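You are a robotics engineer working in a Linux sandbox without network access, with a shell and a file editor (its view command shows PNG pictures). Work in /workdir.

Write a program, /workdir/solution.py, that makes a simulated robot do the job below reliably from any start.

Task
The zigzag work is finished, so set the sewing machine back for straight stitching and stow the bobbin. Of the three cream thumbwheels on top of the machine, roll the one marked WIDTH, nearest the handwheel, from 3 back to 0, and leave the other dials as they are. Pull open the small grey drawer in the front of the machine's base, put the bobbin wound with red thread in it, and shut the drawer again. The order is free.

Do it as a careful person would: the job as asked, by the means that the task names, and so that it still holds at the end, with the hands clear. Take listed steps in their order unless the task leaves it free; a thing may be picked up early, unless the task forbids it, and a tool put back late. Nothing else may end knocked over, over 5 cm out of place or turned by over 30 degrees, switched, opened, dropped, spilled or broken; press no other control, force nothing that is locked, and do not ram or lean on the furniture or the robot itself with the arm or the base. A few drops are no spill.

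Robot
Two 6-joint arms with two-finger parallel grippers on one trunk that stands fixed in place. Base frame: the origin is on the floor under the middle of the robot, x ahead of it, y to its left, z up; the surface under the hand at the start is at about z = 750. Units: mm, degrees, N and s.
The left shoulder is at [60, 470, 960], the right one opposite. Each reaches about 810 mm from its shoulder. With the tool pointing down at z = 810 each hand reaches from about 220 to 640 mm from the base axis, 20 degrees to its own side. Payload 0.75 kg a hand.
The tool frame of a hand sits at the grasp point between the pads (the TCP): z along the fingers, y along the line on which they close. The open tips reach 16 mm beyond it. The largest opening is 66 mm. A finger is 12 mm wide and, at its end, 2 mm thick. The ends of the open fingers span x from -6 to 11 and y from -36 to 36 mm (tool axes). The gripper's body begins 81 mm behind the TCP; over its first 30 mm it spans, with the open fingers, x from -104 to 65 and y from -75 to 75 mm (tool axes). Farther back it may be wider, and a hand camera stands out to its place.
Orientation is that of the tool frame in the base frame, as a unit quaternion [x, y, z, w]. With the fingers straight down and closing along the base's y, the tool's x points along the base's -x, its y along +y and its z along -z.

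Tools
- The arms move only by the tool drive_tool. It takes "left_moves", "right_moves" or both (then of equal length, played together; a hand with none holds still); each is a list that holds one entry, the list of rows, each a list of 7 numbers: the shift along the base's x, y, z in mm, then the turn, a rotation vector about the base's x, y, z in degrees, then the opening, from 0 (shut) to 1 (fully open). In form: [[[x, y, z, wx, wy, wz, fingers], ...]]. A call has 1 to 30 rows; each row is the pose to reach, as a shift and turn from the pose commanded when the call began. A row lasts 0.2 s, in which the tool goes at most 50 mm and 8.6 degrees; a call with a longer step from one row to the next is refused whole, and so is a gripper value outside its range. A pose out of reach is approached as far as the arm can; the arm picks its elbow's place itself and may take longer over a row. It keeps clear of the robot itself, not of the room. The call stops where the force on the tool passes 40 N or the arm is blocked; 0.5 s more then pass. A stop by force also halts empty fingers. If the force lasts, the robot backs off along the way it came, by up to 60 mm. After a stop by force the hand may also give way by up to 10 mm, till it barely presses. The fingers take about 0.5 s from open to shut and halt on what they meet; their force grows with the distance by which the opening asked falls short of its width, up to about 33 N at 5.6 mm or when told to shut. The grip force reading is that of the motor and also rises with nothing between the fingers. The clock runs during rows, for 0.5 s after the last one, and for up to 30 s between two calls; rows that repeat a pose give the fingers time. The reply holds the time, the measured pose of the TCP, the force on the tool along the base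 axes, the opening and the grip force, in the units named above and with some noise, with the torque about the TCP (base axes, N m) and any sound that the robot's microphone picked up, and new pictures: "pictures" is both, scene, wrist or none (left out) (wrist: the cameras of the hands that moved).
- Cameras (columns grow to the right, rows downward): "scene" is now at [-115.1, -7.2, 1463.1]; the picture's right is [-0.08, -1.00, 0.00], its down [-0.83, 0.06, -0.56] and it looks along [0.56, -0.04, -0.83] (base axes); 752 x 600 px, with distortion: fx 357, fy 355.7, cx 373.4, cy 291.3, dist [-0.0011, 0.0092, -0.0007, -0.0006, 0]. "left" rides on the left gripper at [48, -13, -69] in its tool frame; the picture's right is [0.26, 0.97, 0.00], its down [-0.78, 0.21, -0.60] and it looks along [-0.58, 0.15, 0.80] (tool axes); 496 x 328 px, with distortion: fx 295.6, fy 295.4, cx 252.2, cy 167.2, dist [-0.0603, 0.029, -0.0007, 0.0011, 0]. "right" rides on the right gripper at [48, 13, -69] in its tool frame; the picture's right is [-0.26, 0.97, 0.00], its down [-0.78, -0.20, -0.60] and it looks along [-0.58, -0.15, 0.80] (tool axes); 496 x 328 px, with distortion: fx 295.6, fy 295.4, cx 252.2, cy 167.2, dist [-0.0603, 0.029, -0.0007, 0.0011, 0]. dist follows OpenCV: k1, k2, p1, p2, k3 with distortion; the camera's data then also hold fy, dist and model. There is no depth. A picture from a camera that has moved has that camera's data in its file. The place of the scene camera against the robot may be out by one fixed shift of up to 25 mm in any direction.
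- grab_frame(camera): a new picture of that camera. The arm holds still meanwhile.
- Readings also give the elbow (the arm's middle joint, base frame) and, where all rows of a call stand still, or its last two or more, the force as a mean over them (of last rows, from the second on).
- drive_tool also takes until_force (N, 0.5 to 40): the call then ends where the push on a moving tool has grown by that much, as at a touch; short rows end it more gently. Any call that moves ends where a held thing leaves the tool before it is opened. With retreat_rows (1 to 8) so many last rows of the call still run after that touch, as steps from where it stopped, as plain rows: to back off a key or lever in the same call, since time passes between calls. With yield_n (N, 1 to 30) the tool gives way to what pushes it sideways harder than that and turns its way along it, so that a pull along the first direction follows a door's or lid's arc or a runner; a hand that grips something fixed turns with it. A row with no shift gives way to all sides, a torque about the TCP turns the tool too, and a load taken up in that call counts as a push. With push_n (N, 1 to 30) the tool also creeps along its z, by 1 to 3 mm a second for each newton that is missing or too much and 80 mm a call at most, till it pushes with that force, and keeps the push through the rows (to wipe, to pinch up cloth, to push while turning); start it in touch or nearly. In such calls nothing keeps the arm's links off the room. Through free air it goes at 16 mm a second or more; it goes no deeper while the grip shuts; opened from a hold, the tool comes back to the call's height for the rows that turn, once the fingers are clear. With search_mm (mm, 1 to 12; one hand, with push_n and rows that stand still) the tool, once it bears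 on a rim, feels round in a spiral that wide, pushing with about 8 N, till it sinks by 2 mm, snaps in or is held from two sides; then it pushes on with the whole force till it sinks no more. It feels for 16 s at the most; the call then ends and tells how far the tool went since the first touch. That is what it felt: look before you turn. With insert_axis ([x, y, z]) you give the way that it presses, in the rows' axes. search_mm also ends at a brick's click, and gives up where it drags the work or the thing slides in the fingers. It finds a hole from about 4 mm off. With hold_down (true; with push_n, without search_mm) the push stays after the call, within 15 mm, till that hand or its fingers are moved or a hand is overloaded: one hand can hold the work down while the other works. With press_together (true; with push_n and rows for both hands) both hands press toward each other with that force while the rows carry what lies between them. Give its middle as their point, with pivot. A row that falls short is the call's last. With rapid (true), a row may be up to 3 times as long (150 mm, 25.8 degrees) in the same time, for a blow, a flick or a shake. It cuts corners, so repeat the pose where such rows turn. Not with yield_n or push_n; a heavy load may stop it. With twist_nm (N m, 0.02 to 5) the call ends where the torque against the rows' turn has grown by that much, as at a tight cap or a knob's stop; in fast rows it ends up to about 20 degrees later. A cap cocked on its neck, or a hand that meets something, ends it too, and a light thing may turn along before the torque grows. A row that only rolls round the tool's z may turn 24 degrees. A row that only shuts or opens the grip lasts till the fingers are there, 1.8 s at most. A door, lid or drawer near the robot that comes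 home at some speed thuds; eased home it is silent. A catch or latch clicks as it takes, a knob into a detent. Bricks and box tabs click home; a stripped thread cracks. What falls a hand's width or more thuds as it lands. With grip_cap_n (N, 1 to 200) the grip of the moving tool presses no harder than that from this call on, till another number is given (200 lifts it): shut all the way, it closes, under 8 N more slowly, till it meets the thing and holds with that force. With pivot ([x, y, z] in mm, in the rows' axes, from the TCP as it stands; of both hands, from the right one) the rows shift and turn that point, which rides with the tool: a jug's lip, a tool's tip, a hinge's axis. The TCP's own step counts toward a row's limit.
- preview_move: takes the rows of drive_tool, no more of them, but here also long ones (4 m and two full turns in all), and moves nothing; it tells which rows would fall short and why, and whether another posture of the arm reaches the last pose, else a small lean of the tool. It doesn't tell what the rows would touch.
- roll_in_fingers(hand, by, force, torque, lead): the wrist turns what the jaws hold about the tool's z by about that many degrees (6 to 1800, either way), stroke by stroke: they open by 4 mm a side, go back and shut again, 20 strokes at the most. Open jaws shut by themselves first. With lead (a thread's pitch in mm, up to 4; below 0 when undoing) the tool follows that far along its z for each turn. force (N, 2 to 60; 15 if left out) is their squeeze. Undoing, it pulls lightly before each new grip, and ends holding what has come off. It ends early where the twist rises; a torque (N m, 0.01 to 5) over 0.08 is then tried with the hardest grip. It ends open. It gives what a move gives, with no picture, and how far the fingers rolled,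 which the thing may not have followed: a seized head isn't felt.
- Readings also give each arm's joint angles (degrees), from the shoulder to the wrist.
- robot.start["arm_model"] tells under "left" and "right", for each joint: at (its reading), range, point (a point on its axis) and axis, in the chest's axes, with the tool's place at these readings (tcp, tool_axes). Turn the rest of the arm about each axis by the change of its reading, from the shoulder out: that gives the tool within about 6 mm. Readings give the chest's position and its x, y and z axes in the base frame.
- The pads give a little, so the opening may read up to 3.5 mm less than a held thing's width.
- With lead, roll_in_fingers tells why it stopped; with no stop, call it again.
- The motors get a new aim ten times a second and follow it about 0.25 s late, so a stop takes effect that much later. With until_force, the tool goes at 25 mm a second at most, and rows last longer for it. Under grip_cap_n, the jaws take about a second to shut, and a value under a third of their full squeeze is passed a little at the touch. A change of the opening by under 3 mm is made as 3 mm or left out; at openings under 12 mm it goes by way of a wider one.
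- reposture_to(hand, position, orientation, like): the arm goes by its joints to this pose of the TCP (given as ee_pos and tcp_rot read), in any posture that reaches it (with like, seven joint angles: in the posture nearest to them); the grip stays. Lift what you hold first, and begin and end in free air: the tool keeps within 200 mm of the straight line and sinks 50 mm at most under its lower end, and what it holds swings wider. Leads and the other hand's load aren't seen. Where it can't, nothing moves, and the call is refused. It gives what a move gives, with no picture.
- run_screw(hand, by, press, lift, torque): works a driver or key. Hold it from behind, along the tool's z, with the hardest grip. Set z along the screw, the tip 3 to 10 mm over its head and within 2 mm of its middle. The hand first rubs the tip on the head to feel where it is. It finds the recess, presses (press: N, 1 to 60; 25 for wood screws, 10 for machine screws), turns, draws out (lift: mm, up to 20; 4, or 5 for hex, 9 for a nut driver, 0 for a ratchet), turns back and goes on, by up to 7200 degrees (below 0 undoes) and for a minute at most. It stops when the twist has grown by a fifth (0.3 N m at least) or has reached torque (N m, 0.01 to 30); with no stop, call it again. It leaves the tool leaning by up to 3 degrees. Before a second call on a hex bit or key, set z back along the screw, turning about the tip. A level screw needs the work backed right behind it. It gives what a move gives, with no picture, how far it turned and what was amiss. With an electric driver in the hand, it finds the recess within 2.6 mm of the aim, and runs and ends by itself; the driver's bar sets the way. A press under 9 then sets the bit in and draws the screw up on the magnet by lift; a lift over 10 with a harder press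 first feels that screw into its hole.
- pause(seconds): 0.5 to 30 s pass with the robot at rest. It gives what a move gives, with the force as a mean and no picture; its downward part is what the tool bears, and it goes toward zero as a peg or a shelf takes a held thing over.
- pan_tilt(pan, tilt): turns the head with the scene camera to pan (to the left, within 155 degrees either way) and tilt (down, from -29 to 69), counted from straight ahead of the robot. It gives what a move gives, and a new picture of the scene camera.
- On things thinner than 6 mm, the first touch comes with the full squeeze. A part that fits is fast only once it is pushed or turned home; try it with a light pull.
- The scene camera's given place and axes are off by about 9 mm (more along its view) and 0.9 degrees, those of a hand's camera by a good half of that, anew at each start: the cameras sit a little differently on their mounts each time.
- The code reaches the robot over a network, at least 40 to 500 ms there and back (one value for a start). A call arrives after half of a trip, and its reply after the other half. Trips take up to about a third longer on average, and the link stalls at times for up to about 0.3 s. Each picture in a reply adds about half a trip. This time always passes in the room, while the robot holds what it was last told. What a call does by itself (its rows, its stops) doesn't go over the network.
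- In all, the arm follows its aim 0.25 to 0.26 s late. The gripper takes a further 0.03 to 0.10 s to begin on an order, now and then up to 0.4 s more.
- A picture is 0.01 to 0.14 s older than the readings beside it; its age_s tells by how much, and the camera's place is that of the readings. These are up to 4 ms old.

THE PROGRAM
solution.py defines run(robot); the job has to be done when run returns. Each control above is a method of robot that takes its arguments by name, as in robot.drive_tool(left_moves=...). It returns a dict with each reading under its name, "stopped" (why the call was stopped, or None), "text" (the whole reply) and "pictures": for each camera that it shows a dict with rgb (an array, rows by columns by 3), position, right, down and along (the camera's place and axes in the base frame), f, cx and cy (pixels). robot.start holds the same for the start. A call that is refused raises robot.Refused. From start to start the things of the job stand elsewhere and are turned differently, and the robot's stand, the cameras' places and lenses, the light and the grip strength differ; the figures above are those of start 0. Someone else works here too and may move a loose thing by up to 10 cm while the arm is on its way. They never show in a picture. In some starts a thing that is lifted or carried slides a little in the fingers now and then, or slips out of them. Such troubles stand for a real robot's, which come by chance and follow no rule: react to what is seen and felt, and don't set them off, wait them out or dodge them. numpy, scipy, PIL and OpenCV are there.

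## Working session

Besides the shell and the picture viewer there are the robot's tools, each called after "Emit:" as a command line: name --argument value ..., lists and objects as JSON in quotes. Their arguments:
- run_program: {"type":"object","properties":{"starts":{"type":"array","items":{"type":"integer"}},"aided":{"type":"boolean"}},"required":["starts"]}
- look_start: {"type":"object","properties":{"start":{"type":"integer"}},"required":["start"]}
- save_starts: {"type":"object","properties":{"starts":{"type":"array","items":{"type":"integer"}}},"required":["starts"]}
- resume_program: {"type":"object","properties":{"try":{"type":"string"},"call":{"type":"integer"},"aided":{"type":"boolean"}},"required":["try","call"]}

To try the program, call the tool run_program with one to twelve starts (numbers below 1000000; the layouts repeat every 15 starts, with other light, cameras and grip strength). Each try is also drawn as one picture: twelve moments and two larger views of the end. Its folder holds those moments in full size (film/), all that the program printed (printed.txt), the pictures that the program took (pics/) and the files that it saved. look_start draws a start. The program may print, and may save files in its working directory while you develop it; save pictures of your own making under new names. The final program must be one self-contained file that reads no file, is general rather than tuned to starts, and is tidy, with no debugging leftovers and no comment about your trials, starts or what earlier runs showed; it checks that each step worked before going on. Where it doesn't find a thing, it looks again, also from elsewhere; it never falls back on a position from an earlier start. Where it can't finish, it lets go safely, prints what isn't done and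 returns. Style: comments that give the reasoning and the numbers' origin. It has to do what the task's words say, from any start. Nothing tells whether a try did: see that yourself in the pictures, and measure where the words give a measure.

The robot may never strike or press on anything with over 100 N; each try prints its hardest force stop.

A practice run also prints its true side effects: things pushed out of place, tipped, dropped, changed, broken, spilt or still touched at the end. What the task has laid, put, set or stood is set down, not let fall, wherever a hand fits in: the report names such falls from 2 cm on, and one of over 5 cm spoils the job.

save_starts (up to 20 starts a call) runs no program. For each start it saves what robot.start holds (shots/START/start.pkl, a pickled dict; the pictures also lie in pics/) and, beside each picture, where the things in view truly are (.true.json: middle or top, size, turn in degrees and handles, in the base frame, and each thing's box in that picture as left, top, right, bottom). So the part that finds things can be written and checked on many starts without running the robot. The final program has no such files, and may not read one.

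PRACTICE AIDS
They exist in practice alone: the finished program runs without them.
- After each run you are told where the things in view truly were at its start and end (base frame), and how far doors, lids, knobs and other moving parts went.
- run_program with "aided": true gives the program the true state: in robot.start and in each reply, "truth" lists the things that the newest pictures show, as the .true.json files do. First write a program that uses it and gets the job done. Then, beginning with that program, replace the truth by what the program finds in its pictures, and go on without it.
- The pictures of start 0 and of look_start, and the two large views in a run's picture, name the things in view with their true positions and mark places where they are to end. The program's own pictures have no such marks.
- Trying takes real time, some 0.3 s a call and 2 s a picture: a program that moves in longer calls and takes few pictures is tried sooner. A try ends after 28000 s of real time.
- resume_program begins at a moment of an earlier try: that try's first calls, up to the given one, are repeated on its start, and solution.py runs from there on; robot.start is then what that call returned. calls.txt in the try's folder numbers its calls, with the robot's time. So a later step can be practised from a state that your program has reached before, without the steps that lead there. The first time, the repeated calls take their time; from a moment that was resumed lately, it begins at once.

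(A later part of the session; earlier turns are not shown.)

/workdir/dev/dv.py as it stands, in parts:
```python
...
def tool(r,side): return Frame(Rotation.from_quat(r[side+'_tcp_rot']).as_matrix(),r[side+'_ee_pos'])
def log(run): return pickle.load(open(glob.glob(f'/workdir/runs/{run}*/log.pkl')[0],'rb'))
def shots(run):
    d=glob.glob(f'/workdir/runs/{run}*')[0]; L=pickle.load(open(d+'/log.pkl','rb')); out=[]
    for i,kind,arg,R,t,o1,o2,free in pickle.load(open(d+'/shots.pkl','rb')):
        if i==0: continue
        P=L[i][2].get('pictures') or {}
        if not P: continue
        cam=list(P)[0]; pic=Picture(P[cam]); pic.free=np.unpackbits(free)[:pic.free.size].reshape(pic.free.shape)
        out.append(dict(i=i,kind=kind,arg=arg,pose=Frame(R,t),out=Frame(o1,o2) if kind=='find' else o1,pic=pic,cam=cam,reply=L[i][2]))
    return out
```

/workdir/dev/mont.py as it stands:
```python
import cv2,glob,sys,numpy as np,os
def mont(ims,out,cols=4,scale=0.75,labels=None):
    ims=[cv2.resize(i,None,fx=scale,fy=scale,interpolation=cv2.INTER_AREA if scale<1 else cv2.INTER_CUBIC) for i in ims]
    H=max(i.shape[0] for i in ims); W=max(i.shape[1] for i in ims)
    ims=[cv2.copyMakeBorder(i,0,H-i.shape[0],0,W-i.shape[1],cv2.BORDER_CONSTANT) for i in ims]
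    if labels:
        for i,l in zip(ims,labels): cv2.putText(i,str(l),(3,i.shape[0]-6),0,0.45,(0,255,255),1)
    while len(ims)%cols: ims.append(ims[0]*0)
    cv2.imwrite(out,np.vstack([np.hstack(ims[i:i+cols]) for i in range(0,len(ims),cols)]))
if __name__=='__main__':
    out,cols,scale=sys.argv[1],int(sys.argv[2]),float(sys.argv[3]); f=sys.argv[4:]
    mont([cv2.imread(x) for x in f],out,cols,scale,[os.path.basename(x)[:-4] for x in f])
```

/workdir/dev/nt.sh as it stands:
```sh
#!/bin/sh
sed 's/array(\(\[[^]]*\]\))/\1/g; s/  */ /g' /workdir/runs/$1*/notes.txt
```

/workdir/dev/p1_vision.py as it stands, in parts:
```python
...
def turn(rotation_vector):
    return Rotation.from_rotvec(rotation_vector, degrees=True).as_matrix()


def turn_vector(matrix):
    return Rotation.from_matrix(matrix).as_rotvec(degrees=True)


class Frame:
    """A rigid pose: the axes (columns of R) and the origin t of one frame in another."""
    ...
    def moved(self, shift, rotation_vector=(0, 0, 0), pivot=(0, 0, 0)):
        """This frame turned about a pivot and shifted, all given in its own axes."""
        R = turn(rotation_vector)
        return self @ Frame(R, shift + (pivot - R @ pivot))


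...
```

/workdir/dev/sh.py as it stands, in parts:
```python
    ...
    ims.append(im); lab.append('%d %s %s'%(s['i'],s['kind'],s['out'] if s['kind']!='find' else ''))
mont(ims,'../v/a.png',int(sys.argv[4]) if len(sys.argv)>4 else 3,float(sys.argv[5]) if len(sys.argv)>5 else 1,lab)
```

```bash
cd /workdir/dev && ./nt.sh 011_start14 | cut -c1-220
```

```text
 0 find 78 20 agree 0.99 n 78
 0 find 78 20 agree 0.99 n 78
 1 shift l [ 7.5 276.3 -45.9] tip [ 302.9 471.3 1143.4] F [11.5, -1.8, 11.5]
 1 reach l [ 300. 470. 1142.] err [2.9 1.3 1.4] F [11.5, -1.8, 11.5] gap 66.0
 1 == clear_hands None t 3.1
 2 find 199 (150, 300, 0) agree 0.95 n 199
 2 == find_machine None t None
 2 == clear_hands None t None
 3 find 199 (150, 300, 0) agree 0.95 n 199
 3 find_bobbin [-58.9 318. 0. ] ((-20, 50), (240, 600)) dial=43.8 awer=0.0 bob=[391.0, 367.0, 756.0] t0
 3 == spot_bobbin ([-58.9, 318. , 0. ], True) t None
 4 gap (66.0,) 66.0 0.0
 5 shift r [ 11. 425.9 -22. ] tip [ 311.1 -42.5 1117.7] F [-6.5, -13.7, -8.0]
 5 reach r [ 310.9 -43.8 1120. ] err [ 0.2 1.2 -2.3] F [-6.5, -13.7, -8.0] gap 66.0
 6 find 199 50 agree 0.98 n 113
 6 locate r ([454.9, 39.7, 747.8], [ 14.8, -12.6, -2.2], 'tip', [-144.1, -80.2, 368.4], 'skew', [ 1.4, -2.6, 1.5]) dial=43.8 awer=0.0 bob=[391.0, 367.0, 756.0] t0
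 7 gap (0,) 0.0 25.5
 8 shift r [ 87.5 -14.3 -36.9] tip [ 400.9 -53.3 1065.5] F [14.8, 24.1, 13.6]
 9 shift r [ 0.5 -2.4 10.4] tip [ 400.7 -56.7 1079.6] F [-10.3, -14.7, -13.4]
 9 reach r [ 401.5 -55.7 1075.9] err [-0.7 -1. 3.7] F [-10.3, -14.7, -13.4] gap 0.0
 10 find 287 8 agree 0.95 n 83
 10 locate r ([453.7, 41.2, 747.1], [-1.2, 1.6, -0.7], 'tip', [-53.4, -98. , 332.9], 'skew', [ 0.8, -2.9, 1.8]) dial=43.8 awer=0.0 bob=[391.0, 367.0, 756.0] t0
 11 wheel_angle 15.0 dial=43.8 awer=0.0 bob=[391.0, 367.0, 756.0] t0
 12 shift r [ 5.2 -5. -19.6] tip [ 408. -61.7 1053.1] F [18.6, 27.5, 13.8]
 13 shift r [-1.7 -0.5 7.3] tip [ 406.8 -63.2 1059.8] F [-5.2, -8.2, -11.9]
 13 reach r [ 406.3 -62.1 1060.4] err [ 0.5 -1. -0.6] F [-5.2, -8.2, -11.9] gap 0.0
 14 find 287 8 agree 0.94 n 68
 14 locate r ([453.8, 41.3, 747.1], [0.1, 0.1, 0. ], 'tip', [ -47.6, -104.1, 313.9], 'skew', [ 0.6, -3.2, 1.8]) dial=43.8 awer=0.0 bob=[391.0, 367.0, 756.0] t0
 15 shift r [ 2.8 1.1 -9. ] tip [ 408.5 -60.9 1054. ] F [12.4, 20.0, 8.4]
 16 shift r [ 1.3 -1.2 -1.9] tip [ 410.2 -62.3 1050.5] F [17.0, 25.9, 12.7]
 17 shift r [-0.4 0.3 1.6] tip [ 410.2 -62.4 1050.6] F [13.3, 21.3, 8.2]
 18 shift r [-0.4 0.4 1.5] tip [ 409.6 -63. 1051.8] F [-4.8, -7.4, -10.5]
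 18 reach r [ 409.8 -62.1 1052.1] err [-0.2 -0.9 -0.2] F [-4.8, -7.4, -10.5] gap 0.0
 19 find 287 8 agree 0.95 n 56
 19 locate r ([453.5, 41.3, 747. ], [-0.3, 0. , -0.1], 'tip', [ -44.6, -103.9, 305.3], 'skew', [ 0.6, -3.3, 1.8]) dial=43.8 awer=0.0 bob=[391.0, 367.0, 756.0] t0
 20 shift r [ 1.1 0. -2.8] tip [ 410.3 -62.5 1053. ] F [13.4, 20.0, 8.8]
 21 shift r [ 1.1 0. -2.8] tip [ 411.2 -62.2 1049.7] F [16.4, 25.0, 11.7]
 22 shift r [ 1.1 0. -2.8] tip [ 411.9 -62.1 1045.6] F [15.4, 24.1, 9.9]
 23 shift r [ 1.1 0. -2.8] tip [ 413.2 -62. 1045.7] F [17.4, 26.0, 13.5]
 24 shift r [ 1.1 0. -2.8] tip [ 413.2 -62.3 1045.6] F [13.6, 23.0, 14.6]
 25 shift r [ 1.1 0. -2.8] tip [ 413.3 -62.3 1045.5] F [13.0, 22.5, 16.2]
 25 press [ 1.2 -0.3 -0.1] F [13.0, 22.5, 16.2]
 26 shift r [-0.1 15. 0. ] tip [ 414.9 -51.6 1050.9] F [-16.8, -26.3, -14.3]
 27 shift r [-0.1 15. 0. ] tip [ 414.7 -35.5 1051.1] F [-17.0, -25.2, -14.5]
 28 shift r [-16.9 -0.1 41.7] tip [ 408. -35.7 1066.7] F [-0.9, -3.3, 0.3]
 29 shift r [ -7.9 -18.5 8.5] tip [ 399.7 -52.3 1054.1] F [4.7, 9.4, -0.4]
 30 shift r [ 0.4 -1.8 21.2] tip [ 398.6 -54.5 1100.7] F [-2.3, -3.5, -0.4]
 31 shift r [ 1.5 0.4 -25.5] tip [ 402.1 -52.8 1054.7] F [18.6, 28.5, 12.7]
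 32 shift r [-2. -1.4 20.5] tip [ 398.2 -57.4 1092.7] F [-15.9, -25.2, -15.9]
 32 reach TROUBLE the right hand does not get to its place
 32 zero_width TROUBLE the right hand does not get to its place
 33 shift r [-19.3 -0.2 46.1] tip [ 391.9 -58. 1112. ] F [-4.3, -8.5, -2.2]
 34 shift r [-13. 0.3 26.8] tip [ 389.7 -58.8 1112.2] F [-2.3, -5.7, -0.9]
 35 shift r [-10.8 1.1 26.6] tip [ 388.3 -59.3 1113.5] F [-1.8, -4.8, 0.2]
 36 shift r [-9.4 1.7 25.3] tip [ 386. -60.1 1116.3] F [-1.8, -4.4, -0.3]
 36 reach TROUBLE the right hand does not get to its place
 36 back_off TROUBLE the right hand does not get to its place
 36 clear_hands TROUBLE the right hand does not get to its place
```

```bash
cd /workdir/dev && ./nt.sh 011_start8 | tail -50 | cut -c1-220
```

```text
 66 find_bobbin [-51.4 385.9 0. ] ([-44.4, 379.4, 0. ], (45, 45), True) dial=-0.0 awer=86.5 bob=[453.0, 279.0, 756.0] t0
 67 gap (44,) 43.9 0.1
 68 shift l [-56. -44.6 -21.6] tip [447.9 281.4 787.4] F [15.6, -6.8, -6.3]
 69 shift l [ 2.6 -1.9 12.1] tip [446.9 280.3 795.5] F [0.1, 0.7, -9.9]
 70 shift l [ 3.6 -0.8 4. ] tip [450.7 278.4 801. ] F [-0.9, 0.3, -8.2]
 70 reach l [450.5 279.5 799.5] err [ 0.2 -1.1 1.5] F [-0.9, 0.3, -8.2] gap 43.9
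 71 find 40 14 agree 0.97 n 40
 71 locate l ([452.4, 279.9, 750.2], [1.9, 0.4, 0.7], 'tip', [-1.4, -1.6, 51.1], 'skew', [ 0.5, -0. , 0.6]) dial=-0.0 awer=86.5 bob=[453.0, 279.0, 756.0] t0
 72 shift l [ 1.4 1.6 -29.1] tip [459. 276. 792.3] F [2.7, -2.1, 5.5]
 73 shift l [ -6.6 3.9 -20.1] tip [452.6 279.3 771.8] F [2.2, -1.9, 6.2]
 73 reach l [452.4 279.9 772.2] err [ 0.2 -0.6 -0.4] F [2.2, -1.9, 6.2] gap 43.9
 74 find 40 14 agree 0.95 n 40
 74 locate l ([453.1, 279.7, 749.3], [ 0.7, -0.2, -0.9], 'tip', [-0.9, -0.1, 21.4], 'skew', [ 0.5, -0. , 0.6]) dial=-0.0 awer=86.5 bob=[453.0, 279.0, 756.0] t0
 75 shift l [ 0.9 0.1 -18.9] tip [453.3 279.5 752.8] F [1.5, -0.8, 5.2]
 75 reach l [453.1 279.7 751.8] err [ 0.2 -0.2 1. ] F [1.5, -0.8, 5.2] gap 43.9
 76 find 40 14 agree 0.97 n 40
 76 locate l ([453.5, 279.1, 749.2], [ 0.3, -0.6, -0.1], 'tip', [-0.2, 0.4, 3.4], 'skew', [ 0.5, -0. , 0.6]) dial=-0.0 awer=86.5 bob=[453.0, 279.0, 756.0] t0
 76 reach l [453.5 279.1 751.7] err [-0.2 0.4 0.9] F [1.4, -0.9, 5.6] gap 43.9
 77 gap (0, 15) 18.9 15.5
 77 == pick True t 113.1
 78 shift l [ 0. 0. 20.] tip [446.5 284.3 754.1] F [3.6, -2.3, -9.3]
 79 shift l [ 5.9 -3.4 16.7] tip [450.6 282.3 768.9] F [-1.8, 0.4, -9.4]
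 79 reach l [452.4 280.9 770.8] err [-1.8 1.4 -1.9] F [-1.8, 0.4, -9.4] gap 18.9
 80 shift l [-93.8 -2.1 2.6] tip [361.7 278.5 779.4] F [12.9, -7.1, -6.9]
 80 reach l [356.8 280.2 771.5] err [ 4.9 -1.7 7.9] F [12.9, -7.1, -6.9] gap 18.9
 81 shift l [ -3.8 -234.4 -6.6] tip [365.8 41.4 780.8] F [-8.5, 15.0, 2.9]
 81 reach l [363.5 40.8 774.5] err [2.3 0.6 6.3] F [-8.5, 15.0, 2.9] gap 18.9
 82 shift l [-2.3 -0.6 36.7] tip [362.3 45.9 795.6] F [0.8, 0.0, -9.9]
 83 shift l [ 1.2 -5.2 21.9] tip [364.2 39.9 816.8] F [0.6, 1.5, -9.1]
 83 reach l [363.5 40.8 817.5] err [ 0.7 -0.9 -0.7] F [0.6, 1.5, -9.1] gap 18.9
 84 shift l [ 10.1 -119. -1.3] tip [377.2 -78.9 835.7] F [-3.3, 7.7, 2.3]
 85 shift l [ -2.9 -0.2 -20.2] tip [369.8 -73.8 787.7] F [13.0, -28.1, -5.1]
 86 shift l [ 4.6 -5.3 27.8] tip [374.3 -82.3 829.1] F [-2.5, 5.5, 3.0]
 87 shift l [ -0. 3.2 -13.6] tip [369.2 -73.3 788.5] F [9.9, -21.2, -6.1]
 87 reach TROUBLE the left hand does not get to its place
 87 carry TROUBLE the left hand does not get to its place
 87 stow_bobbin TROUBLE the left hand does not get to its place
 88 shift l [-12.1 -0.5 48.5] tip [361.9 -75.3 836.2] F [8.7, -16.4, -5.2]
 88 reach l [357.1 -73.8 837. ] err [ 4.7 -1.5 -0.8] F [8.7, -16.4, -5.2] gap 18.9
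 89 shift l [-32.5 -0.2 43.3] tip [329.8 -78.6 881.5] F [4.6, -10.6, -5.0]
 89 reach l [329.4 -75.5 879.5] err [ 0.4 -3.1 2. ] F [4.6, -10.6, -5.0] gap 18.9
 89 == back_off None t 133.2
 90 shift l [-31.1 156.9 114.4] tip [ 296. 76.3 1011.4] F [8.5, -18.3, 2.4]
 91 shift l [ -2.2 7.1 -16.5] tip [293.3 85.4 995.5] F [8.3, -18.1, 4.6]
 91 reach l [293.3 82.5 994.5] err [-0. 2.9 1. ] F [8.3, -18.1, 4.6] gap 18.9
 91 == gate None t 137.7
 92 !! ['heard: thud, thud, thud'] None
 92 shift l [ 13.7 389. 146.8] tip [ 298. 471.8 1156.6] F [-4.7, -1.6, -10.7]
 92 reach l [ 300. 470. 1142.] err [-2. 1.8 14.6] F [-4.7, -1.6, -10.7] gap 65.9
 92 == clear_hands None t 141.0
```

```bash
cd /workdir/dev && cat kin.py && cat > rp.py <<'E'
from dv import *
L=log(sys.argv[1]); side=sys.argv[4]
for i in range(int(sys.argv[2]),int(sys.argv[3])+1):
    n,kw,r=L[i]
    mv=kw.get(side+'_moves')
    print(i,n,np.array(mv[0][-1]) if mv else '',len(mv[0]) if mv else '', 't',r.get('t'),'pos',r.get(side+'_ee_pos'),'q',r.get(side+'_joint angles'),'F',r.get(side+'_wrist_force'))
    print('     ',[l for l in r['text'].split('\n') if not l.startswith(('left_','right_','chest','head pan','t:','truth'))][:4])
E
python3 rp.py 011_start14 24 36 right | cut -c1-420
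```

```text
from base import *
from scipy.optimize import least_squares
AM = pickle.load(open('/workdir/shots/0/start.pkl','rb'))['arm_model']
def fk(side,q,full=False):
    m=AM[side]; R=np.eye(3); t=np.zeros(3); pts=[]
    for i in range(7):
        p=np.array(m['point'][i]); pts.append(R@p+t+[0,0,960])
        if i==2: continue
        Ri=from_rotvec(np.array(m['axis'][i])*(q[i]-m['at'][i]))
        t=R@(p-Ri@p)+t; R=R@Ri
    P=R@np.array(m['tcp'])+t+[0,0,960]; RR=R@np.array(m['tool_axes']).T
    return (P,RR,pts) if full else (P,RR)
def ik(side,p,R,q0=None):
    m=AM[side]; idx=[0,1,3,4,5,6]
    lo=np.array([m['range'][i][0] for i in idx]); hi=np.array([m['range'][i][1] for i in idx])
    q=np.array(m['at'] if q0 is None else q0,float)
    def f(x):
        q[idx]=x; P,RR=fk(side,q); return np.r_[P-p,3*rotvec(RR@R.T)]
    r=least_squares(f,np.clip(q[idx],lo+1e-3,hi-1e-3),bounds=(lo,hi)); q[idx]=r.x
    return q.copy(),np.linalg.norm(r.fun)
if __name__=='__main__':
    np.set_printoptions(precision=0,suppress=True,linewidth=200)
    for w in [(409,-93),(459,-93),(459,-193),(409,-43),(459,-43),(509,-43)]:
        for yaw,tilt in [(0,20),(0,35),(0,50),(20,35),(45,30)]:
            R=att(yaw,tilt); p=np.array([*w,1046])-16*R[:,2]
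            print('wheel',w,yaw,tilt,*ik('right',p,R))
    for side,sg in (('left',1),):
      for h in [(348,25),(253,25),(398,-75),(303,-75),(348,75)]:
        for yaw,tilt,roll in [(0,45,0),(0,20,0),(0,30,90),(0,30,-90),(-60,40,0),(-90,40,0)]:
            R=att(yaw*sg,tilt,roll); p=np.array([*h,789])
            print('drawer',side,h,yaw,tilt,roll,*ik(side,p,R))
24 drive_tool [ 1.1  0.  -2.8  0.   0.   0.   0. ] 4 t 31.8 pos [411.2, -62.0, 1062.0] q [55.3, 32.8, 0.0, 43.5, -16.5, 94.1, 53.0] F [13.6, 23.0, 14.6]
      ["right joints allow a turn about the tool's z of: [120.0, -220.0]"]
25 drive_tool [ 1.1  0.  -2.8  0.   0.   0.   0. ] 4 t 33.2 pos [411.2, -62.1, 1061.9] q [55.3, 32.3, 0.0, 44.4, -16.4, 93.3, 53.1] F [13.0, 22.5, 16.2]
      ["right joints allow a turn about the tool's z of: [120.0, -220.0]"]
26 drive_tool [-0.1 15.   0.   0.   0.   0.   0. ] 9 t 35.6 pos [412.7, -51.6, 1067.3] q [55.8, 35.6, 0.0, 37.5, -16.4, 96.3, 53.1] F [-16.8, -26.3, -14.3]
      ["right joints allow a turn about the tool's z of: [120.0, -220.0]"]
27 drive_tool [-0.1 15.   0.   0.   0.   0.   0. ] 9 t 38.0 pos [412.5, -35.5, 1067.5] q [56.8, 42.2, 0.0, 25.6, -16.9, 101.7, 52.6] F [-17.0, -25.2, -14.5]
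      ["right joints allow a turn about the tool's z of: [120.0, -220.0]"]
28 drive_tool [-16.9  -0.1  41.7   0.    0.    0.    0. ] 6 t 39.2 pos [405.8, -35.7, 1083.1] q [57.4, 45.6, 0.0, 15.7, -17.6, 107.9, 51.1] F [-0.9, -3.3, 0.3]
      ['right hand out of reach, approached as far as the arm can: row 3 (row 3: the arm is stretched; short by 10.0 mm and 0.0 degrees)', "right joints allow a turn about the tool's z of: [120.0, -220.0]"]
29 drive_tool [ -7.9 -18.5   8.5   0.    0.    0.    0. ] 2 t 40.2 pos [397.8, -51.6, 1070.5] q [57.3, 36.3, 0.0, 35.5, -17.1, 100.5, 53.0] F [4.7, 9.4, -0.4]
      ["right joints allow a turn about the tool's z of: [120.0, -220.0]"]
30 drive_tool [ 0.4 -1.8 21.2  0.   0.   0.   0. ] 2 t 41.2 pos [396.3, -54.7, 1117.1] q [57.1, 39.4, 0.0, 20.2, -17.6, 108.8, 50.4] F [-2.3, -3.5, -0.4]
      ["right joints allow a turn about the tool's z of: [120.0, -220.0]"]
31 drive_tool [  1.5   0.4 -25.5   0.    0.    0.    0. ] 3 t 42.4 pos [400.1, -52.3, 1071.1] q [57.0, 35.4, 0.0, 37.1, -17.0, 98.9, 53.3] F [18.6, 28.5, 12.7]
      ["right joints allow a turn about the tool's z of: [120.0, -220.0]"]
32 drive_tool [-2.  -1.4 20.5  0.   0.   0.   0. ] 2 t 43.4 pos [396.0, -57.4, 1109.1] q [57.0, 36.6, 0.0, 27.2, -17.2, 105.5, 51.5] F [-15.9, -25.2, -15.9]
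      ["right joints allow a turn about the tool's z of: [120.0, -220.0]"]
33 drive_tool [-19.3  -0.2  46.1   0.    0.    0.    0. ] 4 t 44.5 pos [389.6, -58.1, 1128.4] q [57.6, 41.5, 0.0, 13.8, -18.3, 113.3, 49.4] F [-4.3, -8.5, -2.2]
      ['right hand out of reach, approached as far as the arm can: row 2 (row 2: the arm is stretched; short by 15.0 mm and 0.0 degrees)', "right joints allow a turn about the tool's z of: [120.0, -220.0]"]
34 drive_tool [-13.    0.3  26.8   0.    0.    0.    0. ] 3 t 45.3 pos [387.5, -58.8, 1128.6] q [57.8, 42.0, 0.0, 12.6, -18.5, 114.4, 49.2] F [-2.3, -5.7, -0.9]
      ['right hand out of reach, approached as far as the arm can: row 1 (row 1: the arm is stretched; short by 12.0 mm and 0.0 degrees)', "right joints allow a turn about the tool's z of: [120.0, -220.0]"]
35 drive_tool [-10.8   1.1  26.6   0.    0.    0.    0. ] 3 t 46.1 pos [386.1, -59.3, 1129.9] q [57.9, 41.9, 0.0, 12.4, -18.6, 114.7, 49.3] F [-1.8, -4.8, 0.2]
      ['right hand out of reach, approached as far as the arm can: row 1 (row 1: the arm is stretched; short by 12.0 mm and 0.0 degrees)', "right joints allow a turn about the tool's z of: [120.0, -220.0]"]
36 drive_tool [-9.4  1.7 25.3  0.   0.   0.   0. ] 3 t 46.9 pos [383.8, -60.1, 1132.7] q [58.1, 41.7, 0.0, 12.2, -18.7, 115.0, 49.3] F [-1.8, -4.4, -0.3]
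      ['right hand out of reach, approached as far as the arm can: row 1 (row 1: the arm is stretched; short by 11.0 mm and 0.0 degrees)', "right joints allow a turn about the tool's z of: [120.0, -220.0]"]
```

```bash
cd /workdir/dev && python3 rp.py 011_start8 80 91 left | cut -c1-420; ./nt.sh 011_start1 >/dev/null; sed 's/array(\(\[[^]]*\]\))/\1/g; s/  */ /g' ../runs/011_start1/notes.txt | tail -42 | cut -c1-200
```

```text
80 drive_tool [-93.8  -2.1   2.6   0.    0.    0.    0. ] 8 t 117.6 pos [359.0, 275.1, 795.4] q [33.1, 20.8, 0.0, 117.6, 0.0, 42.9, -102.2] F [12.9, -7.1, -6.9]
      ["left joints allow a turn about the tool's z of: [70.0, -270.0]"]
81 drive_tool [  -3.8 -234.4   -6.6    4.3  -15.1  -44.8    0. ] 17 t 121.7 pos [357.5, 41.8, 795.2] q [59.7, 39.5, 0.0, 83.9, -15.9, 48.1, -111.2] F [-8.5, 15.0, 2.9]
      ["left joints allow a turn about the tool's z of: [60.0, -280.0]"]
82 drive_tool [-2.3 -0.6 36.7  0.   0.   0.   0. ] 5 t 123.3 pos [354.3, 45.8, 810.1] q [59.9, 38.4, 0.0, 82.5, -15.1, 52.9, -112.3] F [0.8, 0.0, -9.9]
      ["left joints allow a turn about the tool's z of: [60.0, -280.0]"]
83 drive_tool [ 1.2 -5.2 21.9  0.   0.   0.   0. ] 3 t 124.5 pos [356.2, 39.7, 831.3] q [60.1, 37.4, 0.0, 79.7, -14.5, 56.7, -113.3] F [0.6, 1.5, -9.1]
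      ["left joints allow a turn about the tool's z of: [60.0, -290.0]"]
84 drive_tool [  10.1 -119.    -1.3    0.     0.     0.     0. ] 11 t 127.0 pos [368.9, -78.6, 850.0] q [64.7, 69.7, 0.0, 13.8, -12.9, 88.3, -116.3] F [-3.3, 7.7, 2.3]
      ['left hand out of reach, approached as far as the arm can: row 10 (row 10: joint 2 at its end (1 is at the shoulder); short by 6.0 mm and 0.0 degrees)', "left joints allow a turn about the tool's z of: [50.0, -290.0]"]
85 drive_tool [ -2.9  -0.2 -20.2   0.    0.    0.    0. ] 3 t 128.2 pos [361.8, -74.1, 802.2] q [65.0, 69.8, 0.0, 22.5, -12.9, 82.4, -114.8] F [13.0, -28.1, -5.1]
      ["left joints allow a turn about the tool's z of: [60.0, -290.0]"]
86 drive_tool [ 4.6 -5.3 27.8  0.   0.   0.   0. ] 4 t 129.1 pos [366.0, -82.0, 843.4] q [65.0, 70.7, 0.0, 13.0, -12.9, 88.0, -115.8] F [-2.5, 5.5, 3.0]
      ['left hand out of reach, approached as far as the arm can: row 2 (row 2: joint 2 at its end (1 is at the shoulder); short by 6.0 mm and 0.0 degrees)', "left joints allow a turn about the tool's z of: [60.0, -290.0]"]
87 drive_tool [ -0.    3.2 -13.6   0.    0.    0.    0. ] 3 t 130.5 pos [361.2, -73.4, 803.0] q [65.0, 67.8, 0.0, 26.3, -12.9, 80.2, -114.6] F [9.9, -21.2, -6.1]
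      ["left joints allow a turn about the tool's z of: [60.0, -290.0]"]
88 drive_tool [-12.1  -0.5  48.5   0.    0.    0.    0. ] 4 t 131.8 pos [353.8, -75.4, 850.7] q [65.8, 66.0, 0.0, 20.7, -12.9, 87.3, -115.1] F [8.7, -16.4, -5.2]
      ["left joints allow a turn about the tool's z of: [60.0, -290.0]"]
89 drive_tool [-32.5  -0.2  43.3   0.    0.    0.    0. ] 4 t 133.2 pos [321.7, -78.7, 895.9] q [68.8, 59.9, 0.0, 24.2, -13.2, 90.4, -113.1] F [4.6, -10.6, -5.0]
      ["left joints allow a turn about the tool's z of: [60.0, -280.0]"]
90 drive_tool [-31.1 156.9 114.4 -19.4   3.9  89.    0. ] 15 t 136.7 pos [292.8, 71.1, 1026.8] q [64.8, 18.4, 0.0, 72.3, -11.8, 86.8, -24.4] F [8.5, -18.3, 2.4]
      ["left joints allow a turn about the tool's z of: [150.0, -200.0]"]
91 drive_tool [ -2.2   7.1 -16.5  -3.1   1.8  -0.9   0. ] 2 t 137.7 pos [290.6, 81.0, 1011.2] q [63.2, 15.2, 0.0, 79.8, -8.9, 80.5, -25.4] F [8.3, -18.1, 4.6]
      ["left joints allow a turn about the tool's z of: [150.0, -200.0]"]
123 find_bobbin [58. 5.4 0. ] ((68, 0), (40, 52), False) dial=-0.0 awer=85.1 bob=[377.0, 25.0, 776.0] t0
123 == bobbin_in_drawer True t 199.9
123 == stow_bobbin None t 199.9
123 == start_work None t 199.9
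124 gap (66.0,) 66.1 0.0
125 shift l [-15.2 -57.1 21.8] tip [326.9 27.1 871.6] F [7.0, -13.0, -0.2]
125 reach l [325.4 28.1 867.9] err [ 1.5 -1. 3.7] F [7.0, -13.0, -0.2] gap 66.1
126 find 126 25 agree 0.96 n 117
126 locate l ([312.9, 29.2, 783.2], [-2.5, 1.3, 0.3], 'tip', [13.8, -2.2, 88.3], 'skew', [ 0.4, -0.5, -2. ]) dial=-0.0 awer=85.1 bob=[377.0, 25.0, 776.0] t0
126 == see_drawer [312.9 29.2 783.2] t 205.8
127 shift l [-26.1 1.6 -73.1] tip [302.2 26.3 810.2] F [1.6, -2.4, 5.7]
128 shift l [ -3.3 2.6 -13.1] tip [298.6 29. 797.5] F [1.1, -3.5, 5.4]
128 reach l [298.9 28.9 797.2] err [-0.3 0.1 0.3] F [1.1, -3.5, 5.4] gap 66.1
129 find 88 8 agree 1.00 n 88
129 locate l ([315.2, 29.5, 786.8], [2.3, 0.3, 3.6], 'tip', [-16.8, -0. , 10.4], 'skew', [ 0.3, -0.5, -2.3]) dial=-0.0 awer=85.1 bob=[377.0, 25.0, 776.0] t0
130 shift l [ 2.8 0.1 -23.4] tip [298.5 28.4 774.3] F [0.8, -3.2, 5.4]
131 shift l [ 2.7 0.8 -0.5] tip [300.7 29.6 773.3] F [-0.7, 0.9, 5.2]
131 reach l [301.2 29.2 773.8] err [-0.5 0.4 -0.5] F [-0.7, 0.9, 5.2] gap 66.1
132 find 88 8 agree 1.00 n 88
132 locate l ([316. , 29.6, 787.2], [0.8, 0.1, 0.4], 'tip', [-15.2, 0.5, -14.3], 'skew', [ 0. , -0.5, -2.3]) dial=-0.0 awer=85.1 bob=[377.0, 25.0, 776.0] t0
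132 == face_handle [316. 29.6 787.2] t 214.2
133 shift l [23.2 -0. -0. ] tip [322.8 33.6 771.1] F [-7.3, 16.7, 3.5]
134 shift l [ 1.1 -3.9 1.7] tip [324.8 29.4 772.3] F [-8.2, 15.6, 2.6]
134 reach l [324. 29.8 772.9] err [ 0.8 -0.4 -0.6] F [-8.2, 15.6, 2.6] gap 66.1
135 gap (0,) 47.0 32.1
135 == grip_handle None t 218.8
136 shift l [50. 1.1 0. ] tip [371. 29.3 772.1] F [-13.8, 18.8, 4.3]
137 shift l [30.2 0.6 0. ] tip [400.7 29. 772. ] F [-14.9, 19.8, 4.3]
138 shift l [3. 0.1 0. ] tip [402.5 28.9 772.1] F [-14.1, 18.5, 4.1]
139 shift l [3. 0.1 0. ] tip [405.9 29. 772.1] F [-14.0, 18.7, 5.2]
140 shift l [3. 0.1 0. ] tip [409.2 29.1 772.1] F [-15.3, 19.4, 4.6]
141 shift l [3. 0.1 0. ] tip [409.5 29.1 772.1] F [-19.3, 21.8, 6.7]
142 shift l [3. 0.1 0. ] tip [409.5 29. 771.9] F [-23.4, 26.0, 8.5]
143 !! [] stopped in row 5 (left hand): the force on the tool passed its limit at 40 N (the readings are from after the stop); the commanded pose is now the measured one
143 shift TROUBLE the left hand stopped in row 5 (left hand): the force on the tool passed its limit at 40 N (the readings are from after the stop); the commanded pose is now the measured one
143 press TROUBLE the left hand stopped in row 5 (left hand): the force on the tool passed its limit at 40 N (the readings are from after the stop); the commanded pose is now the measured one
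143 shut_drawer TROUBLE the left hand stopped in row 5 (left hand): the force on the tool passed its limit at 40 N (the readings are from after the stop); the commanded pose is now the measured one
144 !! [] stopped in row 4 (left hand): the force on the tool passed its limit at 40 N (the readings are from after the stop); the commanded pose is now the measured one
144 shift TROUBLE the left hand stopped in row 4 (left hand): the force on the tool passed its limit at 40 N (the readings are from after the stop); the commanded pose is now the measured one
144 reach TROUBLE the left hand stopped in row 4 (left hand): the force on the tool passed its limit at 40 N (the readings are from after the stop); the commanded pose is now the measured one
144 back_off TROUBLE the left hand stopped in row 4 (left hand): the force on the tool passed its limit at 40 N (the readings are from after the stop); the commanded pose is now the measured one
144 clear_hands TROUBLE the left hand stopped in row 4 (left hand): the force on the tool passed its limit at 40 N (the readings are from after the stop); the commanded pose is now the measured one
```

```bash
cd /workdir/dev && cat > nt.sh <<'E'
#!/bin/sh
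d=$(ls -d /workdir/runs/$1 /workdir/runs/$1_* 2>/dev/null | head -1)
sed 's/array(\(\[[^]]*\]\))/\1/g; s/  */ /g' $d/notes.txt
E
python3 - <<'E'
import re
s=open('dv.py').read()
s=s.replace("glob.glob(f'/workdir/runs/{run}*/log.pkl')[0]","rundir(run)+'/log.pkl'").replace("glob.glob(f'/workdir/runs/{run}*')[0]","rundir(run)")
s=s.replace("def log(run)","def rundir(run): return (glob.glob(f'/workdir/runs/{run}')+sorted(glob.glob(f'/workdir/runs/{run}_*')))[0]\ndef log(run)")
open('dv.py','w').write(s)
E
./nt.sh 011_start5 | grep -v "find " | cut -c1-170 | sed -n 10,75p; python3 -c "
import pickle,pprint
pprint.pprint(pickle.load(open('/workdir/shots/0/start.pkl','rb'))['arm_model'],width=200)"
```

```text
 6 gap (0,) 0.0 25.8
 7 shift r [ 71. -21.6 -43.5] tip [ 449.9 -97.5 1054.4] F [18.6, 23.6, 10.8]
 8 shift r [ 0.7 -3.8 17.4] tip [ 450.1 -102. 1073.4] F [-3.9, -5.3, -9.5]
 8 reach r [ 450.6 -101.3 1071.8] err [-0.5 -0.6 1.6] F [-3.9, -5.3, -9.5] gap 0.0
 9 locate r ([506.3, -2.3, 748.3], [1.6, 4. , 4.7], 'tip', [-56.2, -99.7, 325.6], 'skew', [3.4, 1.1, 0.6]) dial=43.8 awer=0.0 bob=[469.0, 392.0, 756.0] t0
 10 wheel_angle 16.25 dial=43.8 awer=0.0 bob=[469.0, 392.0, 756.0] t0
 11 shift r [ 8.1 -2.8 -12.8] tip [ 457.8 -105.2 1061.2] F [17.0, 21.6, 10.8]
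 11 reach r [ 458.2 -105.3 1061.7] err [-0.4 0.2 -0.4] F [17.0, 21.6, 10.8] gap 0.0
 12 locate r ([505.9, -2.3, 748.3], [-0.4, -0. , -0. ], 'tip', [ -48.1, -102.9, 312.9], 'skew', [3.4, 1. , 0.5]) dial=43.8 awer=0.0 bob=[469.0, 392.0, 756.0] t0
 13 shift r [ 3.2 -0.1 -8. ] tip [ 461.3 -105.7 1052.8] F [17.2, 20.8, 10.3]
 13 reach r [ 461.2 -105.4 1053.3] err [ 0.1 -0.4 -0.4] F [17.2, 20.8, 10.3] gap 0.0
 14 locate r ([506.2, -2.2, 748.3], [0.3, 0.1, 0. ], 'tip', [ -44.9, -103.7, 304.5], 'skew', [3.3, 0.7, 0.3]) dial=43.8 awer=0.0 bob=[469.0, 392.0, 756.0] t0
 15 shift r [ 1.1 0. -2.8] tip [ 462.7 -106.5 1051.8] F [15.9, 20.2, 10.0]
 16 shift r [ 1.1 0. -2.8] tip [ 463.8 -106.4 1050.6] F [14.4, 17.7, 9.7]
 17 shift r [ 1.1 0. -2.8] tip [ 464.7 -106.4 1049.6] F [13.6, 16.9, 9.7]
 18 shift r [ 1.1 0. -2.8] tip [ 465.9 -106.4 1047.1] F [12.0, 17.9, 9.0]
 19 shift r [ 1.1 0. -2.8] tip [ 466. -106.4 1047. ] F [14.0, 17.7, 13.4]
 20 shift r [ 1.1 0. -2.8] tip [ 466.1 -106.4 1047. ] F [12.7, 18.6, 13.2]
 20 press [ 2. -1.2 0.1] F [12.7, 18.6, 13.2]
 21 shift r [-0. 15. 0.] tip [ 467.4 -95.1 1051.6] F [-16.2, -20.6, -11.3]
 22 shift r [-0. 15. 0.] tip [ 468.3 -81. 1051.6] F [-17.6, -23.5, -12.2]
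 23 shift r [-16.9 -0. 41.7] tip [ 451.2 -80.7 1092. ] F [-6.3, -9.3, -2.9]
 24 shift r [ 1. -16.5 -15.5] tip [ 451.5 -93.2 1055.3] F [5.1, 8.6, -1.1]
 25 shift r [ 0.6 -4. 21.2] tip [ 452.8 -96.9 1097.2] F [-9.9, -12.0, -8.8]
 26 shift r [ -0.7 -0.4 -20.7] tip [ 453.4 -97.3 1059.5] F [12.5, 17.5, 5.8]
 27 shift r [-1.3 0.1 17. ] tip [ 452. -98.8 1087.2] F [-10.6, -13.6, -12.2]
 27 reach r [ 452.1 -97.2 1076.5] err [-0.2 -1.6 10.7] F [-10.6, -13.6, -12.2] gap 0.0
 28 locate r ([506.6, -2.2, 748.4], [ 0.4, -0. , 0.1], 'tip', [-54.8, -96.5, 339. ], 'skew', [3.2, 0.9, 0.9]) dial=43.8 awer=0.0 bob=[469.0, 392.0, 756.0] t0
 29 wheel_angle 16.0 dial=43.8 awer=0.0 bob=[469.0, 392.0, 756.0] t0
 30 shift r [ 6.7 -6.2 -25.9] tip [ 459. -101.6 1051.9] F [18.9, 25.1, 10.5]
 31 shift r [-0.5 -3.7 9.8] tip [ 457.9 -105.2 1057.6] F [0.6, 1.9, -8.8]
 32 shift r [ 0.7 -0. 4.2] tip [ 458.8 -106.4 1066.6] F [-3.2, -3.2, -8.7]
 33 shift r [-0.2 1.2 -4.9] tip [ 459.3 -105.8 1063. ] F [14.7, 19.1, 9.3]
 33 reach r [ 458.5 -105.2 1061.8] err [ 0.7 -0.6 1.3] F [14.7, 19.1, 9.3] gap 0.0
 34 locate r ([506. , -2.4, 748.3], [-0.6, -0.2, -0.2], 'tip', [ -46.9, -103.5, 314.9], 'skew', [3.3, 0.9, 0.5]) dial=43.8 awer=0.0 bob=[469.0, 392.0, 756.0] t0
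 35 shift r [ 2.1 0.5 -9.9] tip [ 460.4 -104.8 1052.2] F [18.6, 22.0, 10.8]
 35 reach r [ 461.3 -105.4 1053.3] err [-0.8 0.5 -1. ] F [18.6, 22.0, 10.8] gap 0.0
 36 locate r ([506.1, -2.6, 748.4], [ 0.1, -0.2, 0.1], 'tip', [ -45.7, -102.3, 304. ], 'skew', [3.4, 0.8, 0.3]) dial=43.8 awer=0.0 bob=[469.0, 392.0, 756.0] t0
 37 shift r [ 1.1 0. -2.8] tip [ 461.1 -104.8 1050.3] F [17.8, 21.4, 9.1]
 38 shift r [ 1.1 0. -2.8] tip [ 462. -104.8 1047.1] F [17.0, 21.8, 10.3]
 39 shift r [ 1.1 0. -2.8] tip [ 463.5 -104.2 1047.4] F [13.9, 17.8, 9.1]
 40 shift r [ 1.1 0. -2.8] tip [ 463.5 -104.6 1046.5] F [14.1, 21.1, 12.0]
 41 shift r [ 1.1 0. -2.8] tip [ 463.5 -104.5 1046.5] F [14.2, 18.2, 13.0]
 41 press [-0.4 1.1 -0.3] F [14.2, 18.2, 13.0]
 42 shift r [-0. 15. 0.] tip [ 464.5 -94.1 1055.3] F [-16.1, -21.7, -12.3]
 43 shift r [-0. 14.5 0. ] tip [ 465.3 -80.5 1054.6] F [-16.1, -22.7, -12.3]
 44 shift r [-16.9 -0. 41.7] tip [ 448.2 -80.1 1095.8] F [-6.5, -9.1, -3.5]
 45 shift r [ 3.8 -17.5 -19.2] tip [ 453.1 -93.9 1055.3] F [3.8, 5.0, -3.9]
 46 shift r [-1.1 -3.7 21.2] tip [ 452.1 -97.5 1081.9] F [-4.6, -4.6, -9.1]
 47 shift r [-0.1 -0.1 -5.4] tip [ 452.7 -97.1 1077.9] F [17.5, 23.1, 13.3]
 47 reach r [ 452. -97.6 1076.6] err [0.7 0.5 1.4] F [17.5, 23.1, 13.3] gap 0.0
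 48 locate r ([506.3, -2.3, 748.2], [ 0.2, 0.3, -0.2], 'tip', [-53.7, -94.9, 328.8], 'skew', [3.3, 1. , 0.7]) dial=43.8 awer=0.0 bob=[469.0, 392.0, 756.0] t0
 49 wheel_angle 15.0 dial=43.8 awer=0.0 bob=[469.0, 392.0, 756.0] t0
 50 shift r [ 5.6 -8. -15.5] tip [ 457.6 -105. 1059.8] F [18.8, 24.0, 10.4]
 51 shift r [ 0.6 -0.3 1.7] tip [ 457.6 -105.1 1060.2] F [-0.4, -0.7, -7.6]
 51 reach r [ 458.2 -105.3 1061.5] err [-0.6 0.2 -1.3] F [-0.4, -0.7, -7.6] gap 0.0
 52 locate r ([506.1, -2.4, 748.4], [-0.2, -0.1, 0.3], 'tip', [ -48.5, -103. , 312.1], 'skew', [3.4, 1. , 0.4]) dial=43.8 awer=0.0 bob=[469.0, 392.0, 756.0] t0
 53 shift r [ 3.7 -0. -7.1] tip [ 460.9 -105.5 1059.7] F [14.1, 18.4, 11.0]
 54 shift r [ 0.5 0.1 -6.3] tip [ 461.5 -105.1 1053.5] F [16.2, 20.2, 10.4]
 54 reach r [ 461.4 -105.4 1053.4] err [0.2 0.2 0.1] F [16.2, 20.2, 10.4] gap 0.0
 55 locate r ([506. , -2.6, 748.6], [-0.1, -0.2, 0.2], 'tip', [ -44.5, -102.7, 305. ], 'skew', [3.3, 0.7, 0.4]) dial=43.8 awer=0.0 bob=[469.0, 392.0, 756.0] t0
 56 shift r [ 1.1 0. -2.8] tip [ 462.1 -104.8 1049.7] F [15.0, 18.5, 9.5]
 57 shift r [ 1.1 0. -2.8] tip [ 464.2 -105.6 1049.5] F [13.0, 17.3, 8.7]
 58 shift r [ 1.1 0. -2.8] tip [ 465. -105.8 1046.9] F [16.4, 20.9, 12.2]
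 59 shift r [ 1.1 0. -2.8] tip [ 465.2 -105.7 1046.9] F [13.4, 19.1, 14.5]
 60 shift r [ 1.1 0. -2.8] tip [ 465.1 -105.8 1046.9] F [14.1, 18.3, 14.8]
{'left': {'at': [-0.07, -19.18, 0.0, 90.85, -0.03, 108.85, -0.2],
          'axis': [[0.0, 0.0, -1.0], [-0.0012, 1.0, 0.0], [0.0, 0.0, 0.0], [-0.0012, 1.0, 0.0], [-0.9493, -0.0012, -0.3144], [-0.0014, 1.0, 0.0005], [0.0091, -0.0005, 1.0]],
          'point': [[60.0, 470.0, -48.0], [60.0, 470.0, 0.0], [60.0, 470.0, 0.0], [17.7, 469.9, 302.9], [207.5, 470.2, 365.8], [302.5, 470.3, 397.2], [301.5, 470.4, 292.5]],
          'range': [[-175.0, 175.0], [-104.0, 70.0], [0.0, 0.0], [2.0, 178.0], [-175.0, 175.0], [-105.0, 126.0], [-175.0, 175.0]],
          'slides': [False, False, False, False, False, False, False],
          'tcp': [300.7, 470.4, 197.5],
          'tool_axes': [[-1.0, 0.0013, 0.0083], [0.0013, 1.0, 0.0005], [-0.0083, 0.0005, -1.0]]},
 'right': {'at': [-0.03, -19.22, 0.0, 90.73, -0.14, 108.91, -0.25],
           'axis': [[0.0, 0.0, 1.0], [0.0005, 1.0, 0.0], [0.0, 0.0, 0.0], [0.0005, 1.0, 0.0], [0.9484, -0.0004, 0.3172], [0.0012, 1.0, -0.0023], [-0.0072, -0.0023, -1.0]],
           'point': [[60.0, -470.0, -48.1], [60.0, -470.0, 0.0], [60.0, -470.0, 0.0], [17.5, -470.0, 302.9], [207.1, -470.1, 366.3], [302.0, -470.1, 398.0], [301.2, -470.4, 293.3]],
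           'range': [[-175.0, 175.0], [-104.0, 70.0], [0.0, 0.0], [2.0, 178.0], [-175.0, 175.0], [-105.0, 126.0], [-175.0, 175.0]],
           'slides': [False, False, False, False, False, False, False],
           'tcp': [300.6, -470.6, 198.3],
           'tool_axes': [[-1.0, -0.0024, 0.0064], [-0.0024, 1.0, -0.0023], [-0.0064, -0.0023, -1.0]]}}
```

```bash
cd /workdir/dev && cat > j1.py <<'E'
from dv import *
import matplotlib; matplotlib.use('Agg'); import matplotlib.pyplot as plt
IDX=[0,1,3,4,5,6]
class Arm:
    def __init__(s,m):
        s.at=np.array(m['at'])[IDX]; s.axis=np.array(m['axis'])[IDX]; s.point=np.array(m['point'])[IDX]+[0,0,960]
        s.tool=Frame(Rotation.from_matrix(np.array(m['tool_axes']).T).as_matrix(),np.array(m['tcp'])+[0,0,960])
    def fk(s,q):
        F=Frame(); A=[];P=[]
        for a,p,d in zip(s.axis,s.point,q-s.at):
            A.append(F.R@a); P.append(F(p)); F=F.moved(np.zeros(3),a*d,p)
        T=F@s.tool; A=np.array(A)
        return T,np.c_[np.radians(np.cross(A,T.t-np.array(P))),A].T
    def ik(s,T,q):
        q=q.copy()
        for _ in range(30):
            F,J=s.fk(q); e=np.r_[T.t-F.t,turn_vector(T.R@F.R.T)]
            d=np.linalg.solve(J,e); q+=d*min(1,10/np.abs(d).max())
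            if np.abs(d).max()<1e-3: break
        return q
def series(run,side):
    L=log(run); arm=Arm(L[0][2]['arm_model'][side]); cmd=tool(L[0][2],side); out=[]
    for i,(n,kw,r) in enumerate(L):
        if n!='drive_tool' or side+'_moves' not in kw: continue
        row=np.array(kw[side+'_moves'][0][-1]); cmd=Frame(turn(row[3:6])@cmd.R,cmd.t+row[:3])
        if 'out of reach' in r['text'] or r['stopped']: break
        q=np.array(r[side+'_joint angles'])[IDX]; T=tool(r,side); F,J=arm.fk(q)
        qc=arm.ik(Frame(cmd.R@T.R.T@F.R,cmd.t-T.t+F.t),q)
        tau=J[:3].T@np.array(r[side+'_wrist_force'])*180/np.pi/1000+J[3:].T@np.array(r[side+'_torque'])
        out.append((i,q,qc,tau,T.t-F.t,turn_vector(T.R@F.R.T),np.abs(row[:6]).max()>0))
    return out
if __name__=='__main__':
    np.set_printoptions(precision=2,suppress=True,linewidth=200)
    fig,ax=plt.subplots(4,6,figsize=(21,13))
    for k,(run,side) in enumerate([('011_start5','right'),('011_start3','left'),('011_start1','left'),('011_start2','left')]):
        S=series(run,side); D=np.array([s[2]-s[1] for s in S]); T=np.array([s[3] for s in S]); Q=np.array([s[1] for s in S])
        print(run,len(S),'fk err',np.abs([s[4] for s in S]).max(0),np.abs([s[5] for s in S]).max(0))
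        dq=np.diff(Q,axis=0,prepend=Q[:1])
        for j in range(6): ax[k,j].scatter(D[:,j],T[:,j],c=np.clip(dq[:,j],-1,1),cmap='coolwarm',edgecolors='k',linewidths=.3); ax[k,j].set_title(f'{run} j{j}'); ax[k,j].grid()
    plt.tight_layout(); plt.savefig('../v/a.png',dpi=75)
E
python3 j1.py
```

```text
Traceback (most recent call last):
  File "/workdir/dev/j1.py", line 2, in <module>
    import matplotlib; matplotlib.use('Agg'); import matplotlib.pyplot as plt
    ^^^^^^^^^^^^^^^^^
ModuleNotFoundError: No module named 'matplotlib'
```

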